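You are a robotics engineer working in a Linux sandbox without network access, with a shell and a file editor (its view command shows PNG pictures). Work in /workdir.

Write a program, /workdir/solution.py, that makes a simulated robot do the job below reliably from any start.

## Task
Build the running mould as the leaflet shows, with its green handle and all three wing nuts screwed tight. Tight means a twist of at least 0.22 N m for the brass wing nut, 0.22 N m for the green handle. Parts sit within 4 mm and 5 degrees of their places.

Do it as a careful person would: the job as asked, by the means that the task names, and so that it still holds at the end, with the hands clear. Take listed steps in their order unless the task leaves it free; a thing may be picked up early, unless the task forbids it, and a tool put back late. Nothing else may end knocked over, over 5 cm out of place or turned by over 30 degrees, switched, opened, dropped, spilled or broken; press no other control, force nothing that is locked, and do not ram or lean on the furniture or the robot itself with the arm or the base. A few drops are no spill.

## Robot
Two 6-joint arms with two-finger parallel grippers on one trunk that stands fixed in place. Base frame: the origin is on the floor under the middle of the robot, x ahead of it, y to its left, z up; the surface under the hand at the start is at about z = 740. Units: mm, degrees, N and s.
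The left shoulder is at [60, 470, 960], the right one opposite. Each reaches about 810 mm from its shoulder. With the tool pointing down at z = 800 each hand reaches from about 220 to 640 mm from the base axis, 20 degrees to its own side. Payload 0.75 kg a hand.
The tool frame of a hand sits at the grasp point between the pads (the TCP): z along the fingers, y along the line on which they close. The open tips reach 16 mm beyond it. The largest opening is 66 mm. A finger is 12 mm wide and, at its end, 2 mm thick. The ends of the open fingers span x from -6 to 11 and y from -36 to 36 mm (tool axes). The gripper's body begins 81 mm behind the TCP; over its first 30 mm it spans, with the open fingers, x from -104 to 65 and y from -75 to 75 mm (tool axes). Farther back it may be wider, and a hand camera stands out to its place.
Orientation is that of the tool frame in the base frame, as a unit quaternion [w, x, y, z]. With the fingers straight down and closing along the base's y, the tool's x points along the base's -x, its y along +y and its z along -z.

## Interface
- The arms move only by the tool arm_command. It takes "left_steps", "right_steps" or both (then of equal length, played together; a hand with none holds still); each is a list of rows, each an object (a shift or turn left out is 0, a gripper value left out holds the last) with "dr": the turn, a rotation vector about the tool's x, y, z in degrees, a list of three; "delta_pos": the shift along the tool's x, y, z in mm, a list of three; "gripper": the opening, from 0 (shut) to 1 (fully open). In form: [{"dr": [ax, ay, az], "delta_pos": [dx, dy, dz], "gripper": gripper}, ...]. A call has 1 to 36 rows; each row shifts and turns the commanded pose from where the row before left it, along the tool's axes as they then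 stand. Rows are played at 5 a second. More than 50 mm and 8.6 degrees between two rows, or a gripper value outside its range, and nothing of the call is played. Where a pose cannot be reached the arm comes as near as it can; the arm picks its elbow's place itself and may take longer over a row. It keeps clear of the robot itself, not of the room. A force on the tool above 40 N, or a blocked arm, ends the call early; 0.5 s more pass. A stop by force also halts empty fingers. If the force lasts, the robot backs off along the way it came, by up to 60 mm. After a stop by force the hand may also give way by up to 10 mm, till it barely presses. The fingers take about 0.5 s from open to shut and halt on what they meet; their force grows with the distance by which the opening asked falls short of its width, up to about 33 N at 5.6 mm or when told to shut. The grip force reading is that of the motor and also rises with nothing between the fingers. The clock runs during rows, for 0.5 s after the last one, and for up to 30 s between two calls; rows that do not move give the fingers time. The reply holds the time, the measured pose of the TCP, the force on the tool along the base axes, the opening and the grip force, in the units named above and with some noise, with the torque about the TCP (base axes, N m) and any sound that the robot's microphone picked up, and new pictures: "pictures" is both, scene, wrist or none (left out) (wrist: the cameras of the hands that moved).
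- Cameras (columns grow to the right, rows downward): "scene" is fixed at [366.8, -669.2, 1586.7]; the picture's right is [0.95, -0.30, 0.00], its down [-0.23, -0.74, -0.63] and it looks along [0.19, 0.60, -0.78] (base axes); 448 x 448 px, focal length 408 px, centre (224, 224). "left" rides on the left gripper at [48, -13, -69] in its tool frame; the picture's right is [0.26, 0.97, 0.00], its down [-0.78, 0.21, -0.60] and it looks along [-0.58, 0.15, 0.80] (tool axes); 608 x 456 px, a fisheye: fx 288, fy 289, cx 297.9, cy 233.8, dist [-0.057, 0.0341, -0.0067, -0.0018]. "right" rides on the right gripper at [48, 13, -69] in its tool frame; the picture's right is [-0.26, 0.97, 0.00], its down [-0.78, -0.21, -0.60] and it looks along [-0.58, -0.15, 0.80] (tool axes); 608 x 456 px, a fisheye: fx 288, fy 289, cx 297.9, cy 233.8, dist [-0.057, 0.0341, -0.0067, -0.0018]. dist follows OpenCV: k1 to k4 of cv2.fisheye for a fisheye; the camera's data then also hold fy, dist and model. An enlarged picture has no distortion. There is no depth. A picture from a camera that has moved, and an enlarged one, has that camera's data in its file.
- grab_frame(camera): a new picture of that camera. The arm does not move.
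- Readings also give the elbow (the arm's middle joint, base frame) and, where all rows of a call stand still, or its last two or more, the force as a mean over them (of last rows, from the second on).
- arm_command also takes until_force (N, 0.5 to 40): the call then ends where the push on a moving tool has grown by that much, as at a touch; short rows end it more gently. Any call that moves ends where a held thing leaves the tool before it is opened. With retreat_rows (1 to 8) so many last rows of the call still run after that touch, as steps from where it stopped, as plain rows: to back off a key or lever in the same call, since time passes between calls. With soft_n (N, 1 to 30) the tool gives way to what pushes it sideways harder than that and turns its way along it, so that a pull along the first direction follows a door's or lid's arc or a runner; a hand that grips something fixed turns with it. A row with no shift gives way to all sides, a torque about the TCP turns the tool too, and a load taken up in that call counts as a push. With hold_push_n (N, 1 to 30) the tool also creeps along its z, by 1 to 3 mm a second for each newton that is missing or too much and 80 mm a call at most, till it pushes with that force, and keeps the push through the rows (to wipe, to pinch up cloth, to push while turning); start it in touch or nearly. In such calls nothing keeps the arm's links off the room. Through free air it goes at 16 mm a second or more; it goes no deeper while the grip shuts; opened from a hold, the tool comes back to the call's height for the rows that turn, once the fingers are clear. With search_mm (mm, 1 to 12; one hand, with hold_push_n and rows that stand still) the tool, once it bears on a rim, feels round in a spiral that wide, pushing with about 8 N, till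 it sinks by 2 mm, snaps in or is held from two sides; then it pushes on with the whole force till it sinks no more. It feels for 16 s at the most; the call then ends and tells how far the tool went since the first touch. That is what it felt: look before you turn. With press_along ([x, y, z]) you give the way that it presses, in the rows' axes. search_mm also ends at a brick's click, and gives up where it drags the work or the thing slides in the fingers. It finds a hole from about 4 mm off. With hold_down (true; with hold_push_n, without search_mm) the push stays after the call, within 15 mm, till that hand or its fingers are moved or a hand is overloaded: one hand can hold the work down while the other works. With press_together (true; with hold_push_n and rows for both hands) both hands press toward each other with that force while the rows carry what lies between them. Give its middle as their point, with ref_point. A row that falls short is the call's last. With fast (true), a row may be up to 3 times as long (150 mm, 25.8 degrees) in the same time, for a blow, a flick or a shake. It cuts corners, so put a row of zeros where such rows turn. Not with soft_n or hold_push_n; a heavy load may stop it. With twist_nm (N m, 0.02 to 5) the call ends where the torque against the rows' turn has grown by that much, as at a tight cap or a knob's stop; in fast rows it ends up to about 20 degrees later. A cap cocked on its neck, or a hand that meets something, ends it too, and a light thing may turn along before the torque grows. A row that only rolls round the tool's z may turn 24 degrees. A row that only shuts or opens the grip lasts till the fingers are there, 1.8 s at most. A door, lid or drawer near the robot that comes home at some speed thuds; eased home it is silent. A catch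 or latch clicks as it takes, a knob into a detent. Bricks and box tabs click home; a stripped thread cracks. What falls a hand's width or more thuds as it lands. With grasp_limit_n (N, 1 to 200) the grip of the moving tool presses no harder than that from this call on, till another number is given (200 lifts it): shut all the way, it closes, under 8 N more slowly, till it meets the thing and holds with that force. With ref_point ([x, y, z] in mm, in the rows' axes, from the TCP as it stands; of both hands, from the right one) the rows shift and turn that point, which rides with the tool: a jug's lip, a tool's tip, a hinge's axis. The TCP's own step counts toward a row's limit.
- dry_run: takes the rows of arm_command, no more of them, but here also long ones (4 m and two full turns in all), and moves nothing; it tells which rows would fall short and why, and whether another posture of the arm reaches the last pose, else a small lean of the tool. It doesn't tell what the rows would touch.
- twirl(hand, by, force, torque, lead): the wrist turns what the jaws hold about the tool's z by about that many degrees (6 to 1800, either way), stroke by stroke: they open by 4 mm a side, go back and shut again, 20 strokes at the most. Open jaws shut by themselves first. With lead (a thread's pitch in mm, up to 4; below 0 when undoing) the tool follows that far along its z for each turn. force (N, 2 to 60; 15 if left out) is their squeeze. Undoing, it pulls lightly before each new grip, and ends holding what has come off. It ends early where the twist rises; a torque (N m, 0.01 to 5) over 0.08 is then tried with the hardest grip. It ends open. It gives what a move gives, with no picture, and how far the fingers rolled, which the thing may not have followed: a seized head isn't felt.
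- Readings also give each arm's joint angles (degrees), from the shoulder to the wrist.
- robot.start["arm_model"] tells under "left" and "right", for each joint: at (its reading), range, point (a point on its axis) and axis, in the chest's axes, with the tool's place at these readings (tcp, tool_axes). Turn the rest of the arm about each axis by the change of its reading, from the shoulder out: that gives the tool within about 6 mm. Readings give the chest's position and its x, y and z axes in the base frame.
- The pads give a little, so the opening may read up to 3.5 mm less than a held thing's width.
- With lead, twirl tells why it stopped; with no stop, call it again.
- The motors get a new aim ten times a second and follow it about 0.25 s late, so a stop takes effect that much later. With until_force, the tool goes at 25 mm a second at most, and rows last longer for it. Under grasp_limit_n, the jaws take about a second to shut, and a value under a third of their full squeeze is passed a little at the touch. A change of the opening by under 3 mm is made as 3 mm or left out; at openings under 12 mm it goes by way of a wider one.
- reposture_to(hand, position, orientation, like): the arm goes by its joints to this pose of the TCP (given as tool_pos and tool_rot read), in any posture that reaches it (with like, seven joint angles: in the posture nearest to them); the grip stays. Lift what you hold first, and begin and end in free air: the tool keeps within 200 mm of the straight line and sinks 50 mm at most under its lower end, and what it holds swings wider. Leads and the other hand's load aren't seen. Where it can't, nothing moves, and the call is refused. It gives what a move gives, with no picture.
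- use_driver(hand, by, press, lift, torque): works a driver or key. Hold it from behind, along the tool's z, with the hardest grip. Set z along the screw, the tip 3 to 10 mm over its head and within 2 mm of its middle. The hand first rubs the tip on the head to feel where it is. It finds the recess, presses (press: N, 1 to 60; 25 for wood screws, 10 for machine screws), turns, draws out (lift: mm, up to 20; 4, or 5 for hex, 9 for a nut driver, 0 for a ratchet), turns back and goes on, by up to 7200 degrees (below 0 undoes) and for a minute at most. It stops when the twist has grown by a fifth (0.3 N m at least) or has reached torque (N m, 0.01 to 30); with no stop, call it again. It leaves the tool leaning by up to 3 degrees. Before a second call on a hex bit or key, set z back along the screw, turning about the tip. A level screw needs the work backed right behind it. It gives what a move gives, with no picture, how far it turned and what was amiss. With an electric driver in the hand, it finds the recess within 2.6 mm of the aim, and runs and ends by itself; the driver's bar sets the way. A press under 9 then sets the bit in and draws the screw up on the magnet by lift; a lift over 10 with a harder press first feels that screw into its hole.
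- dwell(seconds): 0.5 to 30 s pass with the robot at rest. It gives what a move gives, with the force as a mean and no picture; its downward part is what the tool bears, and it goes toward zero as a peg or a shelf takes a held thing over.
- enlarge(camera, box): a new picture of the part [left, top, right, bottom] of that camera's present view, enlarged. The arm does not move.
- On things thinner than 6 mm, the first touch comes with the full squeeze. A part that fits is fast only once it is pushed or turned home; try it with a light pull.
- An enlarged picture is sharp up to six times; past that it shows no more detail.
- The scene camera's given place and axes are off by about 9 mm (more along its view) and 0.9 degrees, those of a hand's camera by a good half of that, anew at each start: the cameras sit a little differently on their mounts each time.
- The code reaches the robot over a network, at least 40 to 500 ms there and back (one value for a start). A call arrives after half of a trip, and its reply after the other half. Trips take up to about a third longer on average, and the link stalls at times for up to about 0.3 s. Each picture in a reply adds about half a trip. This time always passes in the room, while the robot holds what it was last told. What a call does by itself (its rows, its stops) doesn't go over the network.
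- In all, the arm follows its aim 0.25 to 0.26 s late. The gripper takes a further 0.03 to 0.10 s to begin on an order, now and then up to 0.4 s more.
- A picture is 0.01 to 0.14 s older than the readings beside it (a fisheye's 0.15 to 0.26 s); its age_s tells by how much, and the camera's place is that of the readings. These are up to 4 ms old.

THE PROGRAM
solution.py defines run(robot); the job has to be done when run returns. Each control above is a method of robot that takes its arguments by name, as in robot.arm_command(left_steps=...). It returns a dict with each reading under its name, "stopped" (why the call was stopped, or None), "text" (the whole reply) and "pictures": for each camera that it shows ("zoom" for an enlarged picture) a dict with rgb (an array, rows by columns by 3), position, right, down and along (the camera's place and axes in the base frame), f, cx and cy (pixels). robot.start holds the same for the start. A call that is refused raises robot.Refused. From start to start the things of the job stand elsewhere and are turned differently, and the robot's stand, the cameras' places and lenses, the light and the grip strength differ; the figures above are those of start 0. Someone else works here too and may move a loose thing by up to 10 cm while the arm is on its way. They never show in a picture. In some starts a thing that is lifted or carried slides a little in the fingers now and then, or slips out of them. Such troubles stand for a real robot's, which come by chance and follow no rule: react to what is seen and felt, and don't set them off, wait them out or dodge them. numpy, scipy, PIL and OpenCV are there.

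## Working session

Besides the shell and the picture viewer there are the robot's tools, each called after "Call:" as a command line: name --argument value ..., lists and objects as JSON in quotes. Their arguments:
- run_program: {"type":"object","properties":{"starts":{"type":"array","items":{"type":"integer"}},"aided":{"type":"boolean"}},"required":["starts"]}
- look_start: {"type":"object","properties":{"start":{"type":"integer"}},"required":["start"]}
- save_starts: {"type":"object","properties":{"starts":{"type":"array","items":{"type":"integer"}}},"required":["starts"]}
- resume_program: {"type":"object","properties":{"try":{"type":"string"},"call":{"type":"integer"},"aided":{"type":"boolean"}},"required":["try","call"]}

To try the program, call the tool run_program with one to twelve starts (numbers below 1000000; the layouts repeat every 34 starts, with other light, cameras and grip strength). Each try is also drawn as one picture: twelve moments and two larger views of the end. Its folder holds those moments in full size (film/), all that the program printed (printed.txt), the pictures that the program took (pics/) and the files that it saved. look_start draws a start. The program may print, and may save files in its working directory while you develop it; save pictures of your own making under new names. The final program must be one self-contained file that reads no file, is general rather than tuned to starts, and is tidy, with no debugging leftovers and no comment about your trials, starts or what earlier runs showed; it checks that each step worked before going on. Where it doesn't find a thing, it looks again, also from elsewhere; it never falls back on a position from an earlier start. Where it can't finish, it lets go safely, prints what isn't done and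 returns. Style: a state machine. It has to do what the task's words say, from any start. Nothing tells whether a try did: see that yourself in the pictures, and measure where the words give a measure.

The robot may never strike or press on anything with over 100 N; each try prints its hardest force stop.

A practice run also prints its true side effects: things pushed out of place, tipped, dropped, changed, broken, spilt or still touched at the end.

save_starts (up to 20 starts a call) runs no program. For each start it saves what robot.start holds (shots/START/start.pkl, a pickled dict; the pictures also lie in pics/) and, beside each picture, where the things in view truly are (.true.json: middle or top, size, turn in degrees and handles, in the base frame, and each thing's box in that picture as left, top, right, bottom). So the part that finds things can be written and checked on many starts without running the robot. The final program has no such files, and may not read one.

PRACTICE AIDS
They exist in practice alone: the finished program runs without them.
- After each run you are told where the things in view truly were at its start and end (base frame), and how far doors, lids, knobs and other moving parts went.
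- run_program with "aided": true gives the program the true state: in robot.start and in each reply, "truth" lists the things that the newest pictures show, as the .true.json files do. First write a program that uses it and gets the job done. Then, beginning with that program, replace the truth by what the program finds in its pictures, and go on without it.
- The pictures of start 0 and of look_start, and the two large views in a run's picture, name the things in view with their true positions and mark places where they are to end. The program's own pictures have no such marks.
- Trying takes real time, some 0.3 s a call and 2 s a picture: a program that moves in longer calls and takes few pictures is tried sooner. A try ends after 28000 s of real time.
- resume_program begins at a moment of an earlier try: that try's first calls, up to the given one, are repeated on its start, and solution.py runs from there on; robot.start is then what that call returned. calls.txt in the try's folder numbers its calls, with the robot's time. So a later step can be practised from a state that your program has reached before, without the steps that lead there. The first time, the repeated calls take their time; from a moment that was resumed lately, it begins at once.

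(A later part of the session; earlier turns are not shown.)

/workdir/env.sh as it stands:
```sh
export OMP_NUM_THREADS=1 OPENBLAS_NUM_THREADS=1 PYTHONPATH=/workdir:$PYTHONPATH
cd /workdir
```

```bash
. /workdir/env.sh; cd /workdir; cat src/p7*.py
```

```text
# ---------------------------------------------------------------- grasps and the order of moves

class Grasp:
    """The tool's pose in a part's frame. Only a final grasp can put the part in its place.

    On the bench, the line on which the fingers close may rise by the slant at the most.
    """

    def __init__(self, contact, approach, closing, depth, width, final, cost, slant=0.75):
        self.T = frame(approach, closing, contact) @ pose(None, [-PAD_X, 0, depth - TIP])
        self.width, self.final, self.cost, self.slant = width, final, cost, slant
        self.opening, self.floor = min(width + 17, OPEN), 0.3

    def at(self, T):
        """The grasp as it has turned out; with it, a part may be let go a little above the bench."""
        grasp = copy.copy(self)
        grasp.T, grasp.floor = T, -4.0
        return grasp


def fan(contact, approach, closing, depth, width, tilts, final=False, cost=0.0, slant=0.75):
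    """Grasps at one place, tilted about the line on which the fingers close, either way round."""
    return [Grasp(contact, rmat(tilt * closing) @ approach, way * closing, depth, width, final, cost + abs(tilt) / 200, slant)
            for tilt in tilts for way in (1, -1)]


def on_axis(height, depth, width):
    """Grasps from above with the part's axis on that of the wrist."""
    return [Grasp([0, way * PAD_X, height], -Z, way * X, depth, width, True, 0) for way in (1, -1)]


TILTS = (0, -15, 15, -30, 30, -45, 45, -57, 57)
WING_TIPS = [g for depth, tilts, cost in ((3.6, (45, 135), 0), (4.5, (65, 90, 115), 0), (3, (35, 145), 0.3))
             for g in fan([0, 0, 14.6], -Z, X, depth, 41, np.outer(tilts, (-1, 1)).ravel(), cost=cost, slant=0.15)]
GRASPS = dict(
    slipper=fan([4, 0, 10], -Z, Y, 5, 50, TILTS, True) + fan([19, 0, 29], -Z, Y, 7, 44, TILTS, True, 0.2)
    + fan([-19, 0, 29], -Z, Y, 7, 44, TILTS, True, 1.5)
    + [g for x, side in itertools.product((-16, 16), (-1, 1)) for g in fan([x, 16 * side, 19.75], -side * Y, Z, 4, 39.5, TILTS[:7], cost=1 - x / 50)],
    stock=fan([0, 10, 58], -Z, X, 12, 18, TILTS[:5], True) + fan([0, 55, 58], -Z, X, 12, 18, TILTS)
    + [g for side, (y, foot, cost) in itertools.product((-X, X), ((83, 35, 0.5), (64, 33.6, 0.8), (6, 18, 1.5)))
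       for g in fan([0, y, 35 + foot / 2], side, Z, 5, 70 - foot, TILTS[:7], cost=cost)],
    brace=fan([0, 0, 8], -Z, Y, 4.5, 24, TILTS[:5], True) + fan([0, 0, 8.5], -Z, Y, 4, 24, TILTS[5:], True)
    + [g for x in (-55, 55) for g in fan([x, 0, 8], -Z, Y, 4.2, 24, (0, -25, 25, -45, 45), cost=0.7)]
    + [g for side in (-Y, Y) for g in fan([30, 0, 5.8], side, Z, 7, 11.6, (0, -30, 30), cost=0.5)],
    nut=on_axis(15, 9, 41) + WING_TIPS
    + fan([0, 1, 5], -Y, Z, 3, 11, TILTS[:5], cost=1) + fan([0, 4, 4.6], -Y, Z, 3, 9.5, TILTS[:3], cost=1.4)
    + [g for side in (-1, 1) for g in fan([3 * side, 4.3, 4.6], -Y, Z, 3, 9.5, (44 * side, 52 * side), cost=1.6)]
    + fan([0, 0, 4.5], Z, Y, 4, 15, (0, -30, 30, -60, 60), cost=1.5)
    + [g for side in (-1, 1) for g in fan([13.5 * side, 0, 10.5], -Y, unit([side, 0, -1]), 4, 10, (38 * side, 48 * side), cost=1.5)],
    handle=on_axis(32, 9, 36) + fan([0, 0, 32], -Z, X, 8, 36, np.outer((22, 38, 52, 77, 105, 122, 135, 160), (-1, 1)).ravel())
    + fan([0, 0, 22], -Y, Z, 5, 44, TILTS, cost=0.7)
    + [g for side in (-1, 1) for g in fan([0, 0, 32], -Y, unit([side, 0, 0.5]), 6, 39, (-35 * side, -42 * side, 42 * side, 55 * side), cost=1.5)],
    template=[g for y in (60, 82, 104) for g in fan([0, y, 64], -Z, X, 6, 23, TILTS, True, abs(y - 82) / 100)]
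    + [g for y, z in ((63, 50.8), (82, 52), (101, 50.8)) for g in fan([10.5, y, z], -X, Z, 7.5, 41, (0, -20, 20, -40, 40))]
    + [g for y in (55, 82, 109) for g in fan([-10.5, y, 64], X, Z, 6, 16, (0, -20, 20, -40, 40), cost=abs(y - 82) / 100)]
    + [g for y in (60, 104) for g in fan([0, y, 62], Z, X, 5, 23, (0, -20, 20, -40, 40))])


@functools.cache
def crowding(name, grasp):
    """A cost for how near the part comes to the hand's camera."""
    room = SHAPES[name].distance(apply(grasp.T, [[48, 0, -69]]))[0]
    return 3 * ramp(room, 65, 20) ** 2 if room > 15 else np.inf


def dislike(rig, body, grasp):
    """What speaks against a grasp wherever the part lies."""
    return grasp.cost + crowding(body.name, grasp) + 2 * rig.failures[body, grasp]


def way_in(T):
    """The direction in which open fingers come down on a part without touching it."""
    return unit(T[..., :3, 1] * T[..., 2:3, 1] - Z)


def backed(T, by, aloft=False):
    """The tool so far back on its way to a part that lies on the bench or is held aloft."""
    return shifted(T, -by * np.where(np.asarray(aloft)[..., None], T[..., :3, 2], way_in(T)))


RISE = 45.0
COMFORT = np.array([30, 9, 30, 50, 30, 45])


def leeway(q):
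    return np.minimum(q - LIMITS[:, 0], LIMITS[:, 1] - q)


def strain(arm, tools, aloft=False, fine=False):
    """How awkward it is for the arm to come down to these tool poses; inf where it cannot. Fine work needs a bent elbow."""
    q, above = arm.postures(tools), arm.postures(backed(tools, RISE, aloft))
    cost = (ramp(leeway(q), COMFORT, 0) ** 2).sum(-1) + (np.abs(q - above).max(-1) / 40) ** 2 + (q[..., 3] / 170) ** 2
    cost = cost + np.where(fine, np.maximum(65 - q[..., 2], 0) / 18, np.maximum(45 - q[..., 2], 0) / 14) ** 2
    return np.where(np.isfinite(cost) & (leeway(q) > COMFORT / 15).all(-1), cost, np.inf)


def grasp_strain(arm, grasp, poses, aloft=False, fine=False):
    """The strain of a grasp on a part at these poses; inf where the fingers would meet the bench."""
    tools, cost = poses @ grasp.T, np.full(len(poses), np.inf)
    aloft, fine = np.broadcast_arrays(aloft, fine, cost)[:2]
    heights = (tools[:, 2, :3] @ hand_shape(round(grasp.opening)).corners.T).min(1) + tools[:, 2, 3] - BENCH
    usable = (heights > grasp.floor) & (aloft | (np.abs(tools[:, 2, 1]) < grasp.slant))
    cost[usable] = strain(arm, tools[usable], aloft[usable], fine[usable])
    return cost


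def tightness(arm, T, opening, bodies, ghosts=(), aloft=False, part=None):
    """A cost for how near the hand comes to things on its way to a pose; inf if it is too near, or meets the part it is after."""
    least = FAR
    for back in (0, 20, RISE):
        tool = backed(T, back, aloft)
        q, hand = arm.postures(tool), arm.hand(tool, opening)
        if np.isnan(q).any() or part and separation(hand, part) < 1.5:
            return np.inf
        least = min(least, room(arm, q, [hand], bodies) - back / 10,
                    *(min(separation(hand, ghost), limb_gap(arm.limbs(q), ghost)) - 18 for ghost in ghosts))
    return 2 * ramp(least, 10, 1) ** 2 if least > 1 else np.inf


def aliases(body):
    """The poses that a part has as well; a round part's x axis is made level."""
    if body.name != 'handle':
        return np.array([body.T, body.T @ pose(rx(180), [0, 0, 11.6])][:2 if body.name == 'brace' else 1])
    axis = body.T[:3, 2]
    if abs(axis[2]) > 0.9:
        return np.array([body.T @ pose(rz(yaw)) for yaw in range(0, 360, 15)])
    return frame(axis, Z, body.T[:3, 3])[None]


def picking_cost(rig, body, others):
    """The cost of the easiest grasp on a part as it lies among others."""
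    poses, best = aliases(body), np.inf
    options = [(cost + dislike(rig, body, grasp), arm, T, grasp) for arm in rig.arms for grasp in GRASPS[body.name]
               for cost, T in zip(grasp_strain(arm, grasp, poses), poses)]
    for cost, arm, T, grasp in sorted(options, key=lambda option: option[0]):
        if cost < best:
            best = min(best, cost + tightness(arm, T @ grasp.T, grasp.opening, others, part=body.at(T)))
    return best


GRID = 5.0
GRID_SIZE = ((WORK_AREA[1] - WORK_AREA[0]) / GRID).astype(int) + 40


def cells(points):
    return np.clip(np.rint((points[..., :2] - WORK_AREA[0]) / GRID).astype(np.int32) + 20, 0, GRID_SIZE - 1)


def look_up(table):
    return lambda points: table[tuple(np.moveaxis(cells(points), -1, 0))]


def heights(solids):
    """A map of the bench with the tops of these convex solids."""
    table = np.zeros(GRID_SIZE, np.float32)
    for corners in sorted(solids, key=lambda corners: corners[:, 2].max()):
        cv2.fillConvexPoly(table, cv2.convexHull(cells(corners)[:, ::-1].copy()), corners[:, 2].max())
    return table


def skyline(bodies, ghosts):
    """A function of places on the bench: how high a hand has to stay there."""
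    tables = [cv2.dilate(heights([apply(body.T, hull) for body in group for hull in body.shape.hulls]), disc(size)) + margin
              for group, size, margin in ((bodies, 3, 3), (ghosts, 9, 20))]
    return look_up(np.maximum(*tables))


def free_room(bench, bodies):
    """Functions of places on the bench: how far from its rim, and how far from these bodies."""
    masks = heights([bench.corners]) > 0, heights([apply(body.T, body.shape.corners) for body in bodies]) == 0
    return [look_up(GRID * np.minimum(cv2.distanceTransform(mask.astype(np.uint8), cv2.DIST_L2, 5), 100)) for mask in masks]


def lying_about(shape, turns, step):
    """Poses all over the near part of the bench."""
    places = np.mgrid[220:640:step, -560:561:step, :1].reshape(3, -1).T
    return np.vstack([shifted(np.repeat(resting(shape, R, np.zeros(2))[None], len(places), 0), places) for R in turns])


FRONT = 710.0
STABLE = dict(slipper=[np.eye(3)], stock=[np.eye(3), ry(90), ry(-90)], brace=[np.eye(3)], nut=[np.eye(3), rx(90) @ rz(17)],
              handle=[np.eye(3), rx(77), rx(180)], template=[ry(90), ry(-69)])


def set_downs(rig, body, lies):
    """Poses in which a part may be put down on the bench's front in one of these lies, and a cost for the lack of room there."""
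    poses = lying_about(body.shape, [rz(yaw) @ R for R in lies for yaw in range(0, 360, 30)], 40)
    rim, things = free_room(rig.bench, rig.others(body) + rig.reserved + [TRUNK])
    points = spread(poses, probes(body.name)[1][:30])
    rim, things = np.minimum(rim(points), FRONT - points[..., 0]).min(1), things(points).min(1)
    cost = 1.5 * ramp(things, 100, 10) ** 2 + ramp(rim, 50, 10) ** 2 + norm(poses[:, :2, 3] - body.centre[:2]) / 700
    return poses[(rim > 15) & (things > 15)], cost[(rim > 15) & (things > 15)]


@functools.cache
def meeting_poses(name):
    """Poses in the air between the arms, where one hand may take a part from the other."""
    turns = Rotation.random(900, rng=0).as_matrix()
    places = np.random.default_rng(0).uniform([300, -50, BENCH + 170], [460, 50, BENCH + 240], (len(turns), 3))
    return np.array([pose(R, p - R @ SHAPES[name].centre) for R, p in zip(turns, places)])


@functools.cache
def clash(giving, taking):
    """A cost for how close two hands come with these grasps on one part."""
    giver, taker = (Body('', hand_shape(round(g.opening)), g.T) for g in (giving, taking))
    least = min(separation(giver.at(shifted(giver.T, -a * giver.T[:3, 2])), taker.at(shifted(taker.T, -b * taker.T[:3, 2])))
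                for a, b in ((0, 0), (20, 0), (0, 20)))
    return 2 * ramp(least, 25, 6) ** 2 if least > 6 else np.inf


START, GOAL, DOWN, AIR = range(4)
OVERHEAD = dict(slipper=45 * Z, stock=86 * Z, template=90 * Z + 40 * X, brace=56 * Z, nut=35 * Z, handle=35 * Z)
PASSING = dict(template=2, brace=2, stock=2, nut=6, slipper=6)
TAKERS = {name: WING_TIPS if name == 'nut' else [grasp for grasp in grasps if grasp.final] for name, grasps in GRASPS.items()}
AWKWARD, DEAD_END = 4.5, 24.0
Step = collections.namedtuple('Step', 'arm kind T grasp')


class Plan:
    """The cheapest chain of grasps, set-downs and handovers that takes a part to one of its goals.

    Each step is an arm with a grasp on the part at a pose. Collisions are checked only along the
    cheapest chain, and then the search is repeated, till a chain holds. Ghosts are what will stand
    on the bench when the part is needed, and some parts will be gone by then. A plan that puts the
    part aside is carried out before that, and ends at its first set-down.
    """

    def __init__(self, rig, body, goals, goal_costs=0.0, ghosts=(), aside=False, gone=()):
        self.rig, self.body, self.ghosts, self.aside, self.gone = rig, body, ghosts, aside, gone
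        self.holder = next((k for k, arm in enumerate(rig.arms) if arm.load is body), None)
        self.grasps = GRASPS[body.name] + [arm.grasp for arm in rig.arms if arm.load is body]
        downs, down_costs = set_downs(rig, body, STABLE[body.name])
        groups = [aliases(body), np.array(goals), downs,
                  meeting_poses(body.name)[:None if body.name in PASSING else 0]]
        self.poses, self.kind = np.vstack(groups), np.repeat(range(4), [len(group) for group in groups])
        self.extra = np.zeros(len(self.poses))
        self.extra[self.kind == GOAL], self.extra[self.kind == DOWN] = goal_costs, down_costs
        self.cost = np.empty((2, len(self.poses), len(self.grasps)), np.float32)
        goal, overhead = self.kind == GOAL, groups[GOAL] @ pose(None, OVERHEAD[body.name])
        for (k, arm), (index, grasp) in itertools.product(enumerate(rig.arms), enumerate(self.grasps)):
            cost = grasp_strain(arm, grasp, self.poses, self.kind == AIR, goal & (body.name != 'slipper'))
            cost[goal] += np.where(grasp.final & (leeway(arm.postures(overhead @ grasp.T)) > 3).all(1), 0, np.inf)
            self.cost[k, :, index] = cost + (dislike(rig, body, grasp) if grasp in GRASPS[body.name] else 0)
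        self.prune()
        self.checked = set()
        self.total, self.steps = self.search()

    def prune(self):
        """Rules out the set-downs at which the hand would plainly be among other things."""
        roof = skyline(self.rig.others(self.body, *self.gone) + [TRUNK], self.ghosts)
        for index, grasp in enumerate(self.grasps):
            nodes = np.flatnonzero((self.kind == DOWN) & np.isfinite(self.cost[..., index]).any(0))
            points = spread(self.poses[nodes] @ grasp.T, hand_shape(round(grasp.opening)).skin[::20])
            self.cost[:, nodes[(points[..., 2] < roof(points)).any(1)], index] = np.inf

    def cheapest(self):
        """The cheapest chain as far as is known: its cost, and the arm, pose and grasp of each step, as numbers."""
        count, cost = len(GRASPS[self.body.name]), self.cost
        ends, air = np.flatnonzero((self.kind == GOAL) | (self.kind == DOWN)), np.flatnonzero(self.kind == AIR)
        passing = np.full((2, len(self.grasps), count), np.inf)
        takers = [index for index, grasp in enumerate(GRASPS[self.body.name]) if grasp in TAKERS[self.body.name]]
        for (k, given), taken in itertools.product(np.argwhere(np.isfinite(cost[:, air]).any(1)), takers):
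            passing[k, given, taken] = PASSING[self.body.name] + clash(self.grasps[given], self.grasps[taken])
            if np.isfinite(passing[k, given, taken]):
                passing[k, given, taken] += (cost[k, air, given] + cost[1 - k, air, taken]).min()
        lying, legs = np.where(self.kind == GOAL, self.extra, np.inf), []
        for first in [False] * 3 + [True]:
< truncated lines 269-279 >
...   for lying, putting, once, holding in legs[::-1] if np.isfinite(total) else []:
            if chain or self.holder is None:
                k, index = np.unravel_index((cost[:, node] + holding)[:, :count].argmin(), (2, count))
                chain.append((k, node, index))
            else:
                k, index = self.holder, count
            for now, then in ((holding, once), (once, putting)):
                if now[k, index] < putting[k, index]:
                    taken = (passing[k, index] + then[1 - k, :count]).argmin()
                    node = air[(cost[k, air, index] + cost[1 - k, air, taken]).argmin()]
                    chain += [(k, node, index), (1 - k, node, taken)]
                    k, index = 1 - k, taken
            node = ends[(cost[k, ends, index] + lying[ends]).argmin()]
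            chain.append((k, node, index))
            if self.kind[node] == GOAL or self.aside and lying[node] == self.extra[node] + DEAD_END:
                break
        return total, chain

    def tightness(self, k, node, index):
        grasp, kind = self.grasps[index], self.kind[node]
        if self.ghosts and kind == GOAL:
            return 0.0
        return tightness(self.rig.arms[k], self.poses[node] @ grasp.T, grasp.opening, self.rig.others(self.body, *self.gone),
                         self.ghosts if kind == DOWN or not self.aside else (), kind == AIR,
                         self.body.at(self.poses[node]) if grasp in GRASPS[self.body.name] else None)

    def search(self):
        """The cost and the steps of the cheapest chain that holds; no steps if there is none."""
        for _ in range(150):
            (total, chain), before = self.cheapest(), self.cost.copy()
            first = self.holder is None and not self.checked
            starts = [tuple(step) for step in np.argwhere(np.isfinite(self.cost[:, self.kind == START]))] if first else []
            for step in set(chain + starts) - self.checked:
                self.cost[step] += self.tightness(*step)
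                self.checked.add(step)
            for given, taken in zip(chain, chain[1:]):
                if self.kind[given[1]] == AIR and given[0] != taken[0] and not self.can_meet(given, taken):
                    self.cost[:, given[1]] = np.inf
            if all(self.cost[step] < before[step] + 0.1 for step in chain):
                steps = [Step(self.rig.arms[k], self.kind[node], self.poses[node], self.grasps[index]) for k, node, index in chain]
                return total, steps[:[step.kind for step in steps].index(DOWN) + 1] if self.aside and steps else steps
        return np.inf, []

    def can_meet(self, *steps):
        (giver, p), (taker, q) = ((self.rig.arms[k], self.rig.arms[k].postures(self.poses[node] @ self.grasps[index].T))
                                  for k, node, index in steps)
        return min(norm(giver.limbs(p)[:, None] - taker.limbs(q)).min() - 2 * LIMB, limb_gap(giver.limbs(p), taker.hand(taker.tool(q))),
                   limb_gap(taker.limbs(q), giver.hand(giver.tool(p)))) > 30


def touches(spots, tilts, random):
    """Tool poses, leaning at random between these tilts, in which shut fingertips touch one of the spots from above."""
    corners = hand_shape(0).corners
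    while True:
        T = pose(rz(random.uniform(0, 360)) @ ry(180 - random.uniform(*tilts)) @ rz(random.uniform(0, 360))) @ pose(None, [-PAD_X, 0, -TIP])
        yield shifted(T, spots[random.integers(len(spots))] - apply(T, corners[corners[:, 2] == TIP])[:, 2].min() * Z)


FACES = dict(slipper=[(Z, [60, 0, 17.6]), (Z, [-60, 0, 17.6])], stock=[(-X, [-9, 55, 50]), (X, [9, 55, 50])],
             brace=[(-Z, [0, 0, 0]), (Z, [0, 0, 11.6]), (Y, [0, 12, 6])], template=[(X, [11.5, 83, 50]), (-X, [9.5, 83, 42])])
WOODEN = ('slipper', 'stock', 'brace')
Slide = collections.namedtuple('Slide', 'arm T by pressing')


def slide_shifts(rig, body):
    """The shifts along the bench that take a part to where a hand can take it; the best first."""
    others, shifts, shares = rig.others(body), [], np.linspace(0, 1, 7)[1:]
    apart = np.array([separation(body, other) for other in others])
    for by in np.vstack([circle(length, 16) for length in (50, 80, 120, 160)]):
        way = [body.at(shifted(body.T, share * by)) for share in shares]
        clear = all((np.array([separation(twin, other) for other in others]) > np.minimum(apart + 0.2 * share * norm(by) - 1, 18)).all()
                    for twin, share in zip(way, shares))
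        if clear and rig.bench.distance(apply(way[-1].T, body.shape.corners) + Z).max() < -10:
            barred = ramp(min((separation(way[-1], ghost) for ghost in rig.reserved), default=FAR), FAR, 20)
            shifts.append((picking_cost(rig, way[-1], others) + 2 * barred + norm(by) / 150, by))
    return [by for cost, by in sorted(shifts, key=lambda shift: shift[0]) if np.isfinite(cost)]


def slide_poses(rig, body, by, pressing):
    """Tool poses in which shut fingertips press on a part's upper face, or stand ready to push it through its middle."""
    if pressing:
        faces = [apply(body.T, spot) for normal, spot in FACES.get(body.name, []) if body.T[2, :3] @ normal > 0.8]
        spots, probe, gaps = np.array(faces).reshape(-1, 3), 8 * Z, (3, FAR)
    else:
        line = apply(body.T, probes(body.name)[0]).mean(0) - np.outer(np.arange(-20, body.shape.radius + 40, 1.5), unit(by))
        spots, probe, gaps = np.vstack([np.insert(line[:, :2], 2, BENCH + z, 1) for z in (3.5, 6, 10)]), 0, (4, 9)
        spots = spots[np.abs(body.shape.distance(apply(inv(body.T), spots)) - 14) < 11]
    for T in itertools.islice(touches(spots, (0, 60), rig.random), min(600 * len(spots), 1500)):
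        hand = Body('', hand_shape(0), shifted(T, probe))
        apart = separation(hand, body)
        ahead = (separation(hand.at(shifted(T, 3 * unit(by) + rise * Z)), body) for rise in (0, 3))
        wrist = apply(T, hand.shape.corners[hand.shape.corners[:, 2] < 0])[:, 2].min() - BENCH
        if wrist > 10 and gaps[0] < apart < gaps[1] and (pressing or next(ahead) < apart - 1.6 and next(ahead) < apart + 0.3):
            yield T


def best_slide(rig, body):
    """How fingertips slide a part to where a hand can take it. Wood mostly follows them if they press on it; the rest is better pushed."""
    shifts, others = slide_shifts(rig, body)[:12], rig.others(body)
    first = body.name in WOODEN and rig.failures[body] % 2 == 0
    for pressing, by in itertools.product((first, not first), shifts):
        tools = np.array(list(slide_poses(rig, body, by, pressing))).reshape(-1, 4, 4)
        options = [(cost, arm, T) for arm in rig.arms
                   for cost, T in zip(sum(strain(arm, shifted(tools, share * by), fine=True) for share in (0, 0.5, 1)), tools)]
        for cost, arm, T in sorted((option for option in options if np.isfinite(option[0])), key=lambda option: option[0])[:80]:
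            if all(tightness(arm, shifted(T, share * by), 0, others, part=None if pressing or share else body) < 0.8 for share in (0, 0.3, 0.6, 1)):
                return Slide(arm, T, by, pressing)
    return None


# ---------------------------------------------------------------- where the parts belong

State = enum.Enum('State', 'SURVEY PREPARE SLIPPER STOCK TEMPLATE HANDLE LOW_BRACE HIGH_BRACE LOW_NUT HIGH_NUT STOCK_NUT '
                           'CHECK RECOVER GIVE_UP DONE')
Place = collections.namedtuple('Place', 'part stud seats')
Stud = collections.namedtuple('Stud', 'part top')
STUDS = dict(centre=Stud('slipper', [*CENTRE_STUD, 78.9]), low=Stud('slipper', [*LOW_STUD, 90.8]),
             high=Stud('slipper', [*HIGH_STUD, 102.8]), stock=Stud('stock', [*(STOCK_STUD - CENTRE_STUD), 102.7]))


def seats(spot, z, yaws=(0,)):
    return np.array([pose(rz(yaw), [*spot, z]) for yaw in yaws])


def brace_seats(post, stud, z):
    return seats((post + stud)[:2] / 2, z, azimuth(stud - post) + np.array([0, 180]))


ANY_WAY = range(0, 360, 30)
PLACES = {
    State.SLIPPER: Place('slipper', None, seats((0, 0), 0)),
    State.STOCK: Place('stock', 'centre', seats(CENTRE_STUD, 0)),
    State.TEMPLATE: Place('template', 'centre', seats(CENTRE_STUD, 0)),
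    State.HANDLE: Place('handle', 'centre', seats(CENTRE_STUD, 72, ANY_WAY)),
    State.LOW_BRACE: Place('brace', 'low', brace_seats(LOW_STUD, STOCK_STUD, 71.8)),
    State.HIGH_BRACE: Place('brace', 'high', brace_seats(HIGH_STUD, STOCK_STUD, 83.8)),
    State.LOW_NUT: Place('nut', 'low', seats(LOW_STUD, 83.6, ANY_WAY)),
    State.HIGH_NUT: Place('nut', 'high', seats(HIGH_STUD, 95.6, ANY_WAY)),
    State.STOCK_NUT: Place('nut', 'stock', seats(STOCK_STUD, 95.6, ANY_WAY))}
SCREWS = ('handle', 'nut')
ELBOW_ROOM = 24.0


def ghosts(site, before=None):
    """The mould as it will stand on a site before this step, or in the end."""
    return [Body(place.part, SHAPES[place.part], site @ place.seats[0])
            for state, place in PLACES.items() if before is None or state.value < before.value]


@functools.cache
def props(state):
    """Tool poses, in the slipper's frame, in which shut fingertips hold the mould down while a hand turns this screw."""
    mould = ghosts(np.eye(4), State(state.value + 1))
    turning = Shape().lathe(0, 0, [(45, 0), (65, 75)]).lathe(0, 0, [(100, 85), (100, 400)]).done(20)
    mould.append(Body('', turning, shifted(mould[-1].T, 3 * Z * (state is State.HANDLE))))
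    if state is State.HANDLE:
        spots = [[x, y, top] for x, top in ((-118.5, 71.8), (118.5, 83.8)) for y in (-11, 11)]
    else:
        spots = [[x, y, 17.6] for x in (-64, 64) for y in (-10, 10)] + [[0, -35, 70], [0, 75, 72]]
        spots += [apply(body.T, [x, 0, 11.6]) for body in mould if body.name == 'brace' for x in (-50, 0, 50)]

    def clear(T):
        hands = [Body('', hand_shape(0), backed(shifted(T, rise * Z), back, True)) for rise, back in ((6, 0), (12, 25), (12, RISE))]
        return all(separation(hand, body) > 5 and apply(hand.T, hand.shape.corners)[:, 2].min() > 15 for hand in hands for body in mould)

    return np.array(list(itertools.islice(filter(clear, touches(spots, (15, 58), np.random.default_rng(0))), 300)))


def upright_strain(arm, places):
    """The strain of standing straight above these places with the wrist's roll in mid range."""
    outward = unit((places - arm.shoulder) * [1, 1, 0])
    tools = np.zeros((len(places), 4, 4))
    tools[:, :3], tools[:, 3, 3] = np.stack([-outward, np.cross(Z, outward), 0 * outward - Z, places], 2), 1
    return strain(arm, tools, fine=True)


def screwing_strain(rig, sites, state, held):
    """How awkward it is on each site for one arm to turn a screw, and for the other to hold the mould if it is to be held."""
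    screws, costs = spread(sites, PLACES[state].seats[:1, :3, 3] + (37 if state is State.HANDLE else 22) * Z)[:, 0], []
    for arm in rig.arms:
        costs.append(2 * upright_strain(arm, screws))
        able = np.isfinite(costs[-1])
        if held and able.any():
            costs[-1][able] += np.min([strain(rig.other(arm), sites[able] @ T, True) for T in props(state)[:150]], 0)
    return np.minimum(*costs)


def mould_shift(rig, body, screws):
    """The shift of the mould along the bench that best lays a part open and leaves these screws within reach; None if none helps."""
    mould = [rig.slipper] + [part for part in rig.bodies if part.base]
    others, shifts = rig.others(*mould), np.vstack([circle(length, 16) for length in (35, 60, 85, 110)])
    poses = np.array([shifted(rig.slipper.T, by) for by in shifts])
    costs = norm(shifts) / 100 + screwing_strain(rig, poses, State.HANDLE, False) / 2
    costs += sum(screwing_strain(rig, poses, state, True) for state in screws)

    def moved(by):
        return [part.at(shifted(part.T, by)) for part in mould]

    def apart(by):
        return np.array([min(separation(part, other) for part in moved(by)) for other in others])

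    def picking(by):
        return sum((2 if other is body else 1) * min(picking_cost(rig, other, moved(by) + rig.others(other, *mould)), DEAD_END)
                   for other in others if other.name in GRASPS)

    if picking_cost(rig, body, rig.others(body)) < AWKWARD:
        return None
    best, needed = (costs.min() + picking(0), None), np.minimum(apart(0) - 1, 10)
    for cost, by, T in sorted(zip(costs, shifts, poses), key=lambda option: option[0]):
        feet = apply(T, [[-130, -25, 1], [-130, 25, 1], [130, -25, 1], [130, 25, 1], [0, 175, 1], [0, -46, 1]])
        if cost < best[0] and rig.bench.distance(feet).max() < -10 and all((apart(share * by) > needed).all() for share in (0.25, 0.5, 0.75, 1)):
            best = min(best, (cost + picking(by), by), key=lambda option: option[0])
    return best[1]


def sites(rig, slipper):
    """Unlike poses for the slipper at which the arms can build the mould, and their rough costs; the best first."""
    poses = np.vstack([[slipper.T], lying_about(slipper.shape, [rz(yaw) for yaw in range(0, 360, 10)], 20)])
    cost = np.r_[0, 2 + norm(poses[1:, :2, 3] - slipper.T[:2, 3]) / 700]
    base = np.mgrid[-130:131:20, -25:26:50, :1].reshape(3, -1).T
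    outline = np.vstack([base, np.mgrid[-9:10:18, -46:176:17, :1].reshape(3, -1).T])
    rim, fixtures = (f(spread(poses, outline)).min(1) for f in free_room(rig.bench, [b for b in rig.bodies if b.name not in GRASPS]))
    cost = cost + np.where((rim > 10) & (fixtures > 35), 2 * ramp(rim, 35, 10) ** 2 + 3 * ramp(fixtures, 110, 35) ** 2, np.inf)
    poses, cost = poses[np.isfinite(cost)], cost[np.isfinite(cost)]
    for body in rig.others(slipper):
        if body.name in GRASPS:
            apart = free_room(rig.bench, [body])[1](spread(poses, base if body.name == 'stock' else outline)).min(1)
            cost = cost + np.where(apart < ELBOW_ROOM + GRID, 5 if body.name == 'template' else 3, 1.5 * ramp(apart, 90, ELBOW_ROOM) ** 2)
    screws = [state for state, place in PLACES.items() if place.part in SCREWS]
    bound = cost + sum(screwing_strain(rig, poses, state, False) for state in screws)
    best = np.argsort(bound)[:min(3000, np.isfinite(bound).sum())]
    poses, cost = poses[best], cost[best] + sum(screwing_strain(rig, poses[best], state, True) for state in screws)
    for name in ('stock', 'template', 'brace'):
        for place, body in zip([place for place in PLACES.values() if place.part == name], rig.named(name)):
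            handed = name == 'template' and body.T[2, 2] < 0.8
            cost = cost + np.min([strain(arm, poses @ place.seats[0] @ grasp.T, fine=True) + dislike(rig, body, grasp)
                                  + (2 + 2 * handed) * ((arm.side * body.T[1, 3] > 0) != handed)
                                  for arm in rig.arms for grasp in GRASPS[name] if grasp.final], 0)
    best = []
    for index in np.argsort(cost)[:np.isfinite(cost).sum()]:
        if len(best) < 12 and all((np.array(gap(poses[index], poses[other])) > (45, 25)).any() for other in best):
            best.append(index)
    return poses[best], cost[best]
```

```bash
. /workdir/env.sh; cd /workdir; cat src/p8*.py
```

```text
# ---------------------------------------------------------------- handling the parts

SEEN = 0.36
NEAR = 14.0
DRAG = 8.0


class Stuck(Setback):
    """No hand can get at a part."""

    def __init__(self, body):
        super().__init__(f'there is no free way to move the {body.name}')
        self.body = body


def levelled(T, z):
    return pose(rz(azimuth(T[:3, 0])), [T[0, 3], T[1, 3], z])


def grip_slack(arm):
    return slack([3, 1, 3], [2, 6, 2], arm.tool()[:3, :3], arm.tool()[:3, 3] - arm.load.centre)


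def best_fit(views, body, known, starts, loose, reaches=(8, 4, 2)):
    """Fits the body from each of these poses, leaves it at the best and returns its score."""
    twins = [body.at(T) for T in starts]
    scores = [refine(views, twin, known, reaches, loose) for twin in twins]
    best = int(np.argmax(np.array(scores) + 0.01 * (np.arange(len(scores)) == 0)))
    body.T = twins[best].T
    return scores[best]


class Handler(Rig):
    """Looks for the parts, picks them up, passes them on and puts them down."""

    def glance(self, arm):
        """Pictures from the arm at rest, and from the other if that observes its load; they tell how the load sits in the fingers."""
        self.play(arm, [arm.aim])
        views = [self.view(each) for each in (arm, self.other(arm))[:2 if arm.load and arm.observed else 1]]
        if arm.load:
            self.inspect(arm, views)
        return views

    def inspect(self, arm, views):
        body, tool = arm.load, arm.tool()
        if arm.width < 0.5 * arm.grasp.width:
            raise self.dropped(arm)
        loose, known = grip_slack(arm), self.others(body)
        seeming, slides = shifted(arm.hold, arm.illusion), [pose(None, by * X) for by in (0, -3, 3)]
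        score = best_fit(views, body, known, [tool @ slide @ seeming for slide in slides], loose)
        if score < 0.85 * arm.sureness:
            slides = [pose(ry(tip), x * X + z * Z) for tip, x, z in itertools.product((0, -9, 9), (0, -6, 6), (0, -4, 4))]
            score = best_fit(views, body, known, [body.T] + [tool @ slide @ seeming for slide in slides], loose)
        if score < SEEN:
            swings = [turned(seeming, ry(swing), PAD_X * X + 12 * Z) for swing in range(-150, 151, 12)]
            score = best_fit(views, body, known, [body.T] + [tool @ swing for swing in swings], loose)
        trace(self, 'inspect', body.name, f'{score:.2f}', difference(inv(tool) @ body.T, seeming), arm.width, arm.illusion)
        arm.sureness = score
        arm.carry(body, shifted(inv(tool) @ body.T, -arm.illusion) if score > 0.7 * SEEN else arm.hold)

    def confirm(self, views, body):
        """Fits a part that lies on the bench to new pictures."""
        before, known = body.T, self.others(body)
        score = best_fit(views, body, known, [before] + rolled(body), None)
        if score < 0.55:
            shifts = [shifted(before, by) for by in circle(4, 6)] + [shifted(before, by) for by in circle(9, 10)]
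            score = best_fit(views, body, known, [body.T] + shifts, None)
        trace(self, 'confirm', body.name, f'{score:.2f}', difference(body.T, before))
        if score < SEEN:
            body.T = before
            raise Lost(body, 'is not where it was')

    def vantage(self, arm, body, distances, heights=(45, 60, 80), taken=(), shunned=(), blind=np.zeros(3)):
        """A posture from which the arm's camera sees a body well.

        It looks neither as the taken views do nor along the blind direction, and keeps clear of these postures of the other arm.
        """
        cameras, other = [], self.other(arm)
        for distance, bearing, height, roll in itertools.product(distances, range(0, 360, 30), heights, range(0, 360, 30)):
            back = rz(bearing) @ ry(-height) @ X
            if all(angle_between(back, view.centre - body.centre) > 30 for view in taken):
                cameras.append(frame(-back, rz(roll) @ X, body.centre + distance * back) @ pose(rx(-12)))
        cameras = np.array(cameras)
        tools = cameras @ inv(arm.eye())
        postures = arm.postures(tools)
        cost = strain(arm, tools) + np.nan_to_num(np.abs(postures - arm.q) @ [1, 1, 1, 0.5, 0.5, 0.3]) / 150
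        sights = cameras[:, :3, 3] - body.centre
        cost += norm(sights) / 50 + 3 * ramp(np.abs(unit(sights) @ blind), 0.55, 0.9)
        points, found = apply(body.T, probes(body.name)[0][:40]), []
        for index in np.argsort(cost)[:np.isfinite(cost).sum()]:
            q, hand = postures[index], arm.hand(tools[index])
            if len(found) < 30 and self.clearance(arm, q) > 25 and all(arm_gap(arm, q, [hand], other, theirs) > 30 for theirs in shunned):
                view = View(arm.picture, cameras[index], [arm.hand(hand.T, whole=False), other.hand()])
                found.append((cost[index] + 4 * (1 - view.sees(points, self.others(body, other.load)).mean()), q))
        return min(found, key=lambda f: f[0], default=(np.inf, None))

    def look_round(self, body, count, distance):
        """Pictures of a body's place from several sides, taken by empty hands."""
        views = []
        for _ in range(count):
            options = [(*self.vantage(arm, body, [distance], taken=views), arm) for arm in self.arms if not arm.load]
            cost, goal, arm = min(options, key=lambda option: option[0], default=(np.inf, None, None))
            if np.isfinite(cost):
                self.go(arm, goal)
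                views += self.glance(arm)
        return views

    def review(self, views, bodies):
        """Fits these bodies to new views, and searches them for those that are not where they were; returns the missing."""
        doubts, missing = {}, []
        for body in bodies:
            twin, known = body.at(body.T), self.others(body)
            near = nearest_views(views, twin, known, 6) if body.base is None else []
            score = refine(near, twin, known) if near else 1.0
            body.T = twin.T if score > SEEN else body.T
            if score < 0.55:
                doubts[body] = score
        for body, score in list(doubts.items()):
            known = self.others(*doubts, *(other for other in self.bodies if other.base is body))
            found = find(views, body.name, self.bench, known, fallen=True)
            if not found and score < SEEN and body.name in GRASPS:
                found = find_tumbled(views, body.name, self.bench, known)
            trace(self, 'doubt', body.name, score, *[x for f in found for x in (f.score, difference(f.T, body.T))])
            if found and found[0].score > max(score, 0.45):
                body.T = found[0].T
            elif score < SEEN:
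                missing.append(body)
            del doubts[body]
        return missing

    def park(self, arm):
        self.other(arm).observed = False
        self.back_off(arm)
        self.go(arm, PARK)

    def reach(self, arm, T):
        """Takes the tool to a pose by a free way; the other arm makes room."""
        self.park(self.other(arm))
        self.go(arm, self.posture(arm, T))

    def place(self, arm, T, within=1.2, speed=60.0):
        self.line(arm, T, speed)
        return self.settle(arm, T, within, 3)

    def withdraw(self, arm, T):
        """Takes the tool straight away to a pose, or upwards as best it can."""
        if np.isfinite(arm.postures(T)).all():
            self.line(arm, T)
        else:
            self.follow(arm, [arm.raised(arm.q, RISE)], 0.2)

    def back_off(self, arm):
        """Takes a hand away from what it is near: a load upwards, empty fingers by the freest way."""
        def freedom(way):
            postures = arm.postures(np.array([shifted(arm.tool(), by * way) for by in (8, 20, 35)]))
            return sum(self.clearance(arm, q) if np.isfinite(q).all() else -FAR for q in postures)

        if arm.push:
            arm.push = 0.0
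            self.line(arm, shifted(arm.tool(), 12 * Z), 20)
        for _ in range(3):
            if self.clearance(arm, arm.q) < 15:
                way = Z if arm.load else max((Z, -way_in(arm.tool()), -arm.tool()[:3, 2]), key=freedom)
                self.withdraw(arm, shifted(arm.tool(), 35 * way))

    def ready(self, arm, opening):
        """Sets empty fingers to an opening, after raising them till they have the room for it."""
        self.back_off(arm)
        for _ in range(3):
            if room(arm, arm.q, [arm.hand(arm.tool(), width) for width in np.linspace(arm.width, opening, 4)], self.bodies) < 12:
                self.withdraw(arm, shifted(arm.tool(), 35 * Z))
        self.grip(arm, opening)

    def lean(self, arm, force):
        """Bears down with this force on what the hand touches or grips."""
        way, aims = bool(force) * np.clip((self.posture(arm, shifted(arm.tool(), -8 * Z)) - arm.q) / 0.2, -1, 1), []
        for arm.push in np.linspace(arm.push, force, 5):
            aims.append(arm.aim_for(arm.q, way))
        self.play(arm, aims + aims[-1:])

    def press(self, arm, T, force):
        """Brings shut fingertips down on what they touch at T, and keeps them pressed on it."""
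        self.place(arm, shifted(T, 10 * Z), 2.5)
        self.line(arm, shifted(T, -Z), 20)
        self.lean(arm, force)
        trace(self, 'pressing', difference(arm.tool(), T)[:3], angle_between(T[:3, 2], -Z))
        if arm.tool()[2, 3] < T[2, 3] - 4:
            raise Setback('the fingertips have missed what they were to press on')

    def take(self, arm, body, grasp):
        """Closes the fingers on a part that they stand round."""
        self.grip(arm, 0)
        if not -4.5 < arm.width - grasp.width < 4:
            width = arm.width
            self.grip(arm, grasp.opening)
            raise Lost(body, f'was not gripped as meant: the fingers closed to {width:.0f} mm')
        seen, meant = inv(arm.tool()) @ body.T, inv(grasp.T)
        tip = rvec(seen[:3, :3] @ meant[:3, :3].T)[1]
        slide = apply(seen @ grasp.T, np.zeros(3)) * [1, 0, 1]
        arm.grasp, arm.sureness, arm.illusion, arm.observed = grasp, 0.55, np.zeros(3), False
        arm.carry(body, pose(ry(tip), slide) @ meant)

    def gauge(self, arm):
        """Learns how far the camera misjudges a narrow load, while that still stands where it is known to be."""
        known = arm.hold
        self.glance(arm)
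        arm.illusion = (arm.hold @ inv(known))[:3, 3] * [1, 0, 1]
        arm.carry(arm.load, shifted(arm.hold, -arm.illusion))

    def pick(self, arm, body, grasp):
        """Lifts a part, unless a close look shows that it does not lie right for this grasp."""
        self.ready(arm, grasp.opening)
        for back, move in ((RISE, self.reach), (NEAR, self.place)):
            move(arm, backed(body.T @ grasp.T, back))
            self.confirm(self.glance(arm), body)
            T = body.T @ grasp.T
            beyond = np.isnan(arm.postures(np.array([T, backed(T, NEAR), shifted(T, 20 * Z)]))).any()
            if beyond or abs(T[2, 1]) > grasp.slant + 0.05 or lowest(arm.hand(T, grasp.opening)) < -2:
                self.failures[body, grasp] += int(beyond)
                return self.back_off(arm)
        self.failures[body, grasp] += 1
        self.line(arm, T, 30)
        if self.settle(arm, T, 0.8, 3) > 4:
            raise Lost(body, 'could not be reached: the fingers met something')
        self.take(arm, body, grasp)
        self.failures[body, grasp] -= 1
        if body.name == 'stock':
            self.gauge(arm)
        start, lie = arm.tool(), body.T
        self.withdraw(arm, shifted(start, RISE * Z))
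        self.glance(arm)
        if arm.sureness < SEEN or gap(arm.hold, inv(grasp.T))[1] > 25:
            self.line(arm, shifted(start, 3 * Z), 30)
            self.let_go(arm)
            body.T, self.failures[body, grasp] = lie, self.failures[body, grasp] + 1
            raise Lost(body, 'did not hang in the fingers as meant')
        self.back_off(arm)

    def let_go(self, arm, aloft=False):
        self.grip(arm, arm.grasp.opening)
        arm.load = None
        self.withdraw(arm, backed(arm.tool(), RISE, aloft))

    def put(self, arm, T):
        body = arm.load
        self.reach(arm, shifted(T, RISE * Z) @ inv(arm.hold))
        self.glance(arm)
        down = shifted(T, max(-1, -lowest(arm.hand(T @ inv(arm.hold), arm.grasp.opening))) * Z) @ inv(arm.hold)
        self.place(arm, shifted(down, 7 * Z))
        self.line(arm, down, 15)
        self.let_go(arm)
        body.T = T
        self.confirm(self.glance(arm), body)

    def unload(self, arm, anyhow):
        """Puts a load down where it can be taken again; if need be, lets go of it as it is held, just above the bench."""
        body = arm.load
        steps = Plan(self, body, [body.T], np.inf, aside=True).steps
        if len(steps) == 1:
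            return self.put(arm, steps[0].T)
        poses, costs = set_downs(self, body, [body.T[:3, :3]])
        tools = poses @ inv(arm.hold)
        tools = shifted(tools, max(0, 3 - lowest(arm.hand(tools[0], arm.grasp.opening))) * Z)
        for T in tools[np.argsort(costs + strain(arm, tools))[:300 * anyhow]]:
            if tightness(arm, T, arm.grasp.opening, self.others(body)) < 1:
                return self.put(arm, T @ arm.hold)

    def hand_over(self, giver, T, taker, grasp):
        body, views = giver.load, []
        self.reach(giver, T @ inv(giver.hold))
        self.glance(giver)
        self.grip(taker, grasp.opening)
        self.go(taker, self.posture(taker, backed(body.T @ grasp.T, RISE, True)))
        for back, slides in ((RISE, itertools.product((0, -6, 6), (0, -5, 5, -10, 10))), (NEAR, [(0, 0)])):
            self.place(taker, backed(body.T @ grasp.T, back, True))
            views += self.glance(taker)
            before, starts = body.T, [giver.tool() @ shifted(giver.hold, [x, 0, z]) for x, z in slides]
            score = best_fit(views, body, self.others(body), starts, slack(3, 4))
            trace(self, 'taker sees', score, difference(inv(giver.tool()) @ body.T, giver.hold))
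            giver.hold = inv(giver.tool()) @ (body.T if score > SEEN else before)
        self.failures[body, grasp] += 1
        self.place(taker, body.T @ grasp.T, 1.0, 30)
        self.take(taker, body, grasp)
        self.failures[body, grasp] -= 1
        self.let_go(giver, True)
        self.glance(taker)

    def slide(self, body):
        """With shut fingertips, slides a part that no grasp gets at along the bench."""
        way = best_slide(self, body)
        if not way:
            raise Stuck(body)
        (arm, T, by, pressing), before = way, body.centre
        trace(self, 'slide', body.name, arm.name, by, angle_between(T[:3, 2], -Z), pressing)
        self.ready(arm, 0)
        self.reach(arm, backed(T, RISE))
        self.confirm(self.glance(arm), body)
        self.failures[body] += 1
        T = shifted(T, (body.centre - before) * [1, 1, 0])
        if pressing:
            self.press(arm, T, DRAG)
            self.line(arm, shifted(arm.tool(), by), 40)
        else:
            self.place(arm, backed(T, NEAR))
            self.place(arm, T, speed=30)
            self.line(arm, shifted(T, by + 8 * unit(by)), 40)
            self.line(arm, shifted(T, by))
        trace(self, 'slid', difference(arm.tool(), shifted(T, by))[:3])
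        body.T = shifted(body.T, by)
        self.ready(arm, OPEN)
        views = self.look_round(body, 2, 200 + body.shape.radius)
        starts = [shifted(turned(body.T, rz(yaw), body.centre), -short * unit(by)) for short in (0, 10, 20, 30) for yaw in (0, -12, 12, -24, 24)]
        best_fit(views, body, self.others(body), starts, None, (12, 8, 4, 2))
        if self.review(views, [body]):
            raise Lost(body, 'has not slid as meant')

    def bring(self, body, goals, costs=0.0, ghosts=(), aside=False):
        """Moves a part till a hand holds it ready for the last step of its plan; returns that step."""
        for _ in range(10):
            steps = Plan(self, body, goals, costs, ghosts, aside).steps
            trace(self, body.name, show(steps))
            if not steps and any(arm.load is body for arm in self.arms):
                raise Stuck(body)
            if not steps:
                self.slide(body)
                continue
            step = steps[0]
            if len(steps) == 1:
                return step
            if step.kind == START:
                body.T = step.T
                self.pick(step.arm, body, step.grasp)
            elif step.kind == DOWN:
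                self.put(step.arm, step.T)
            else:
                self.hand_over(step.arm, step.T, steps[1].arm, steps[1].grasp)
        raise Setback(f'the {body.name} does not get to its place')
```

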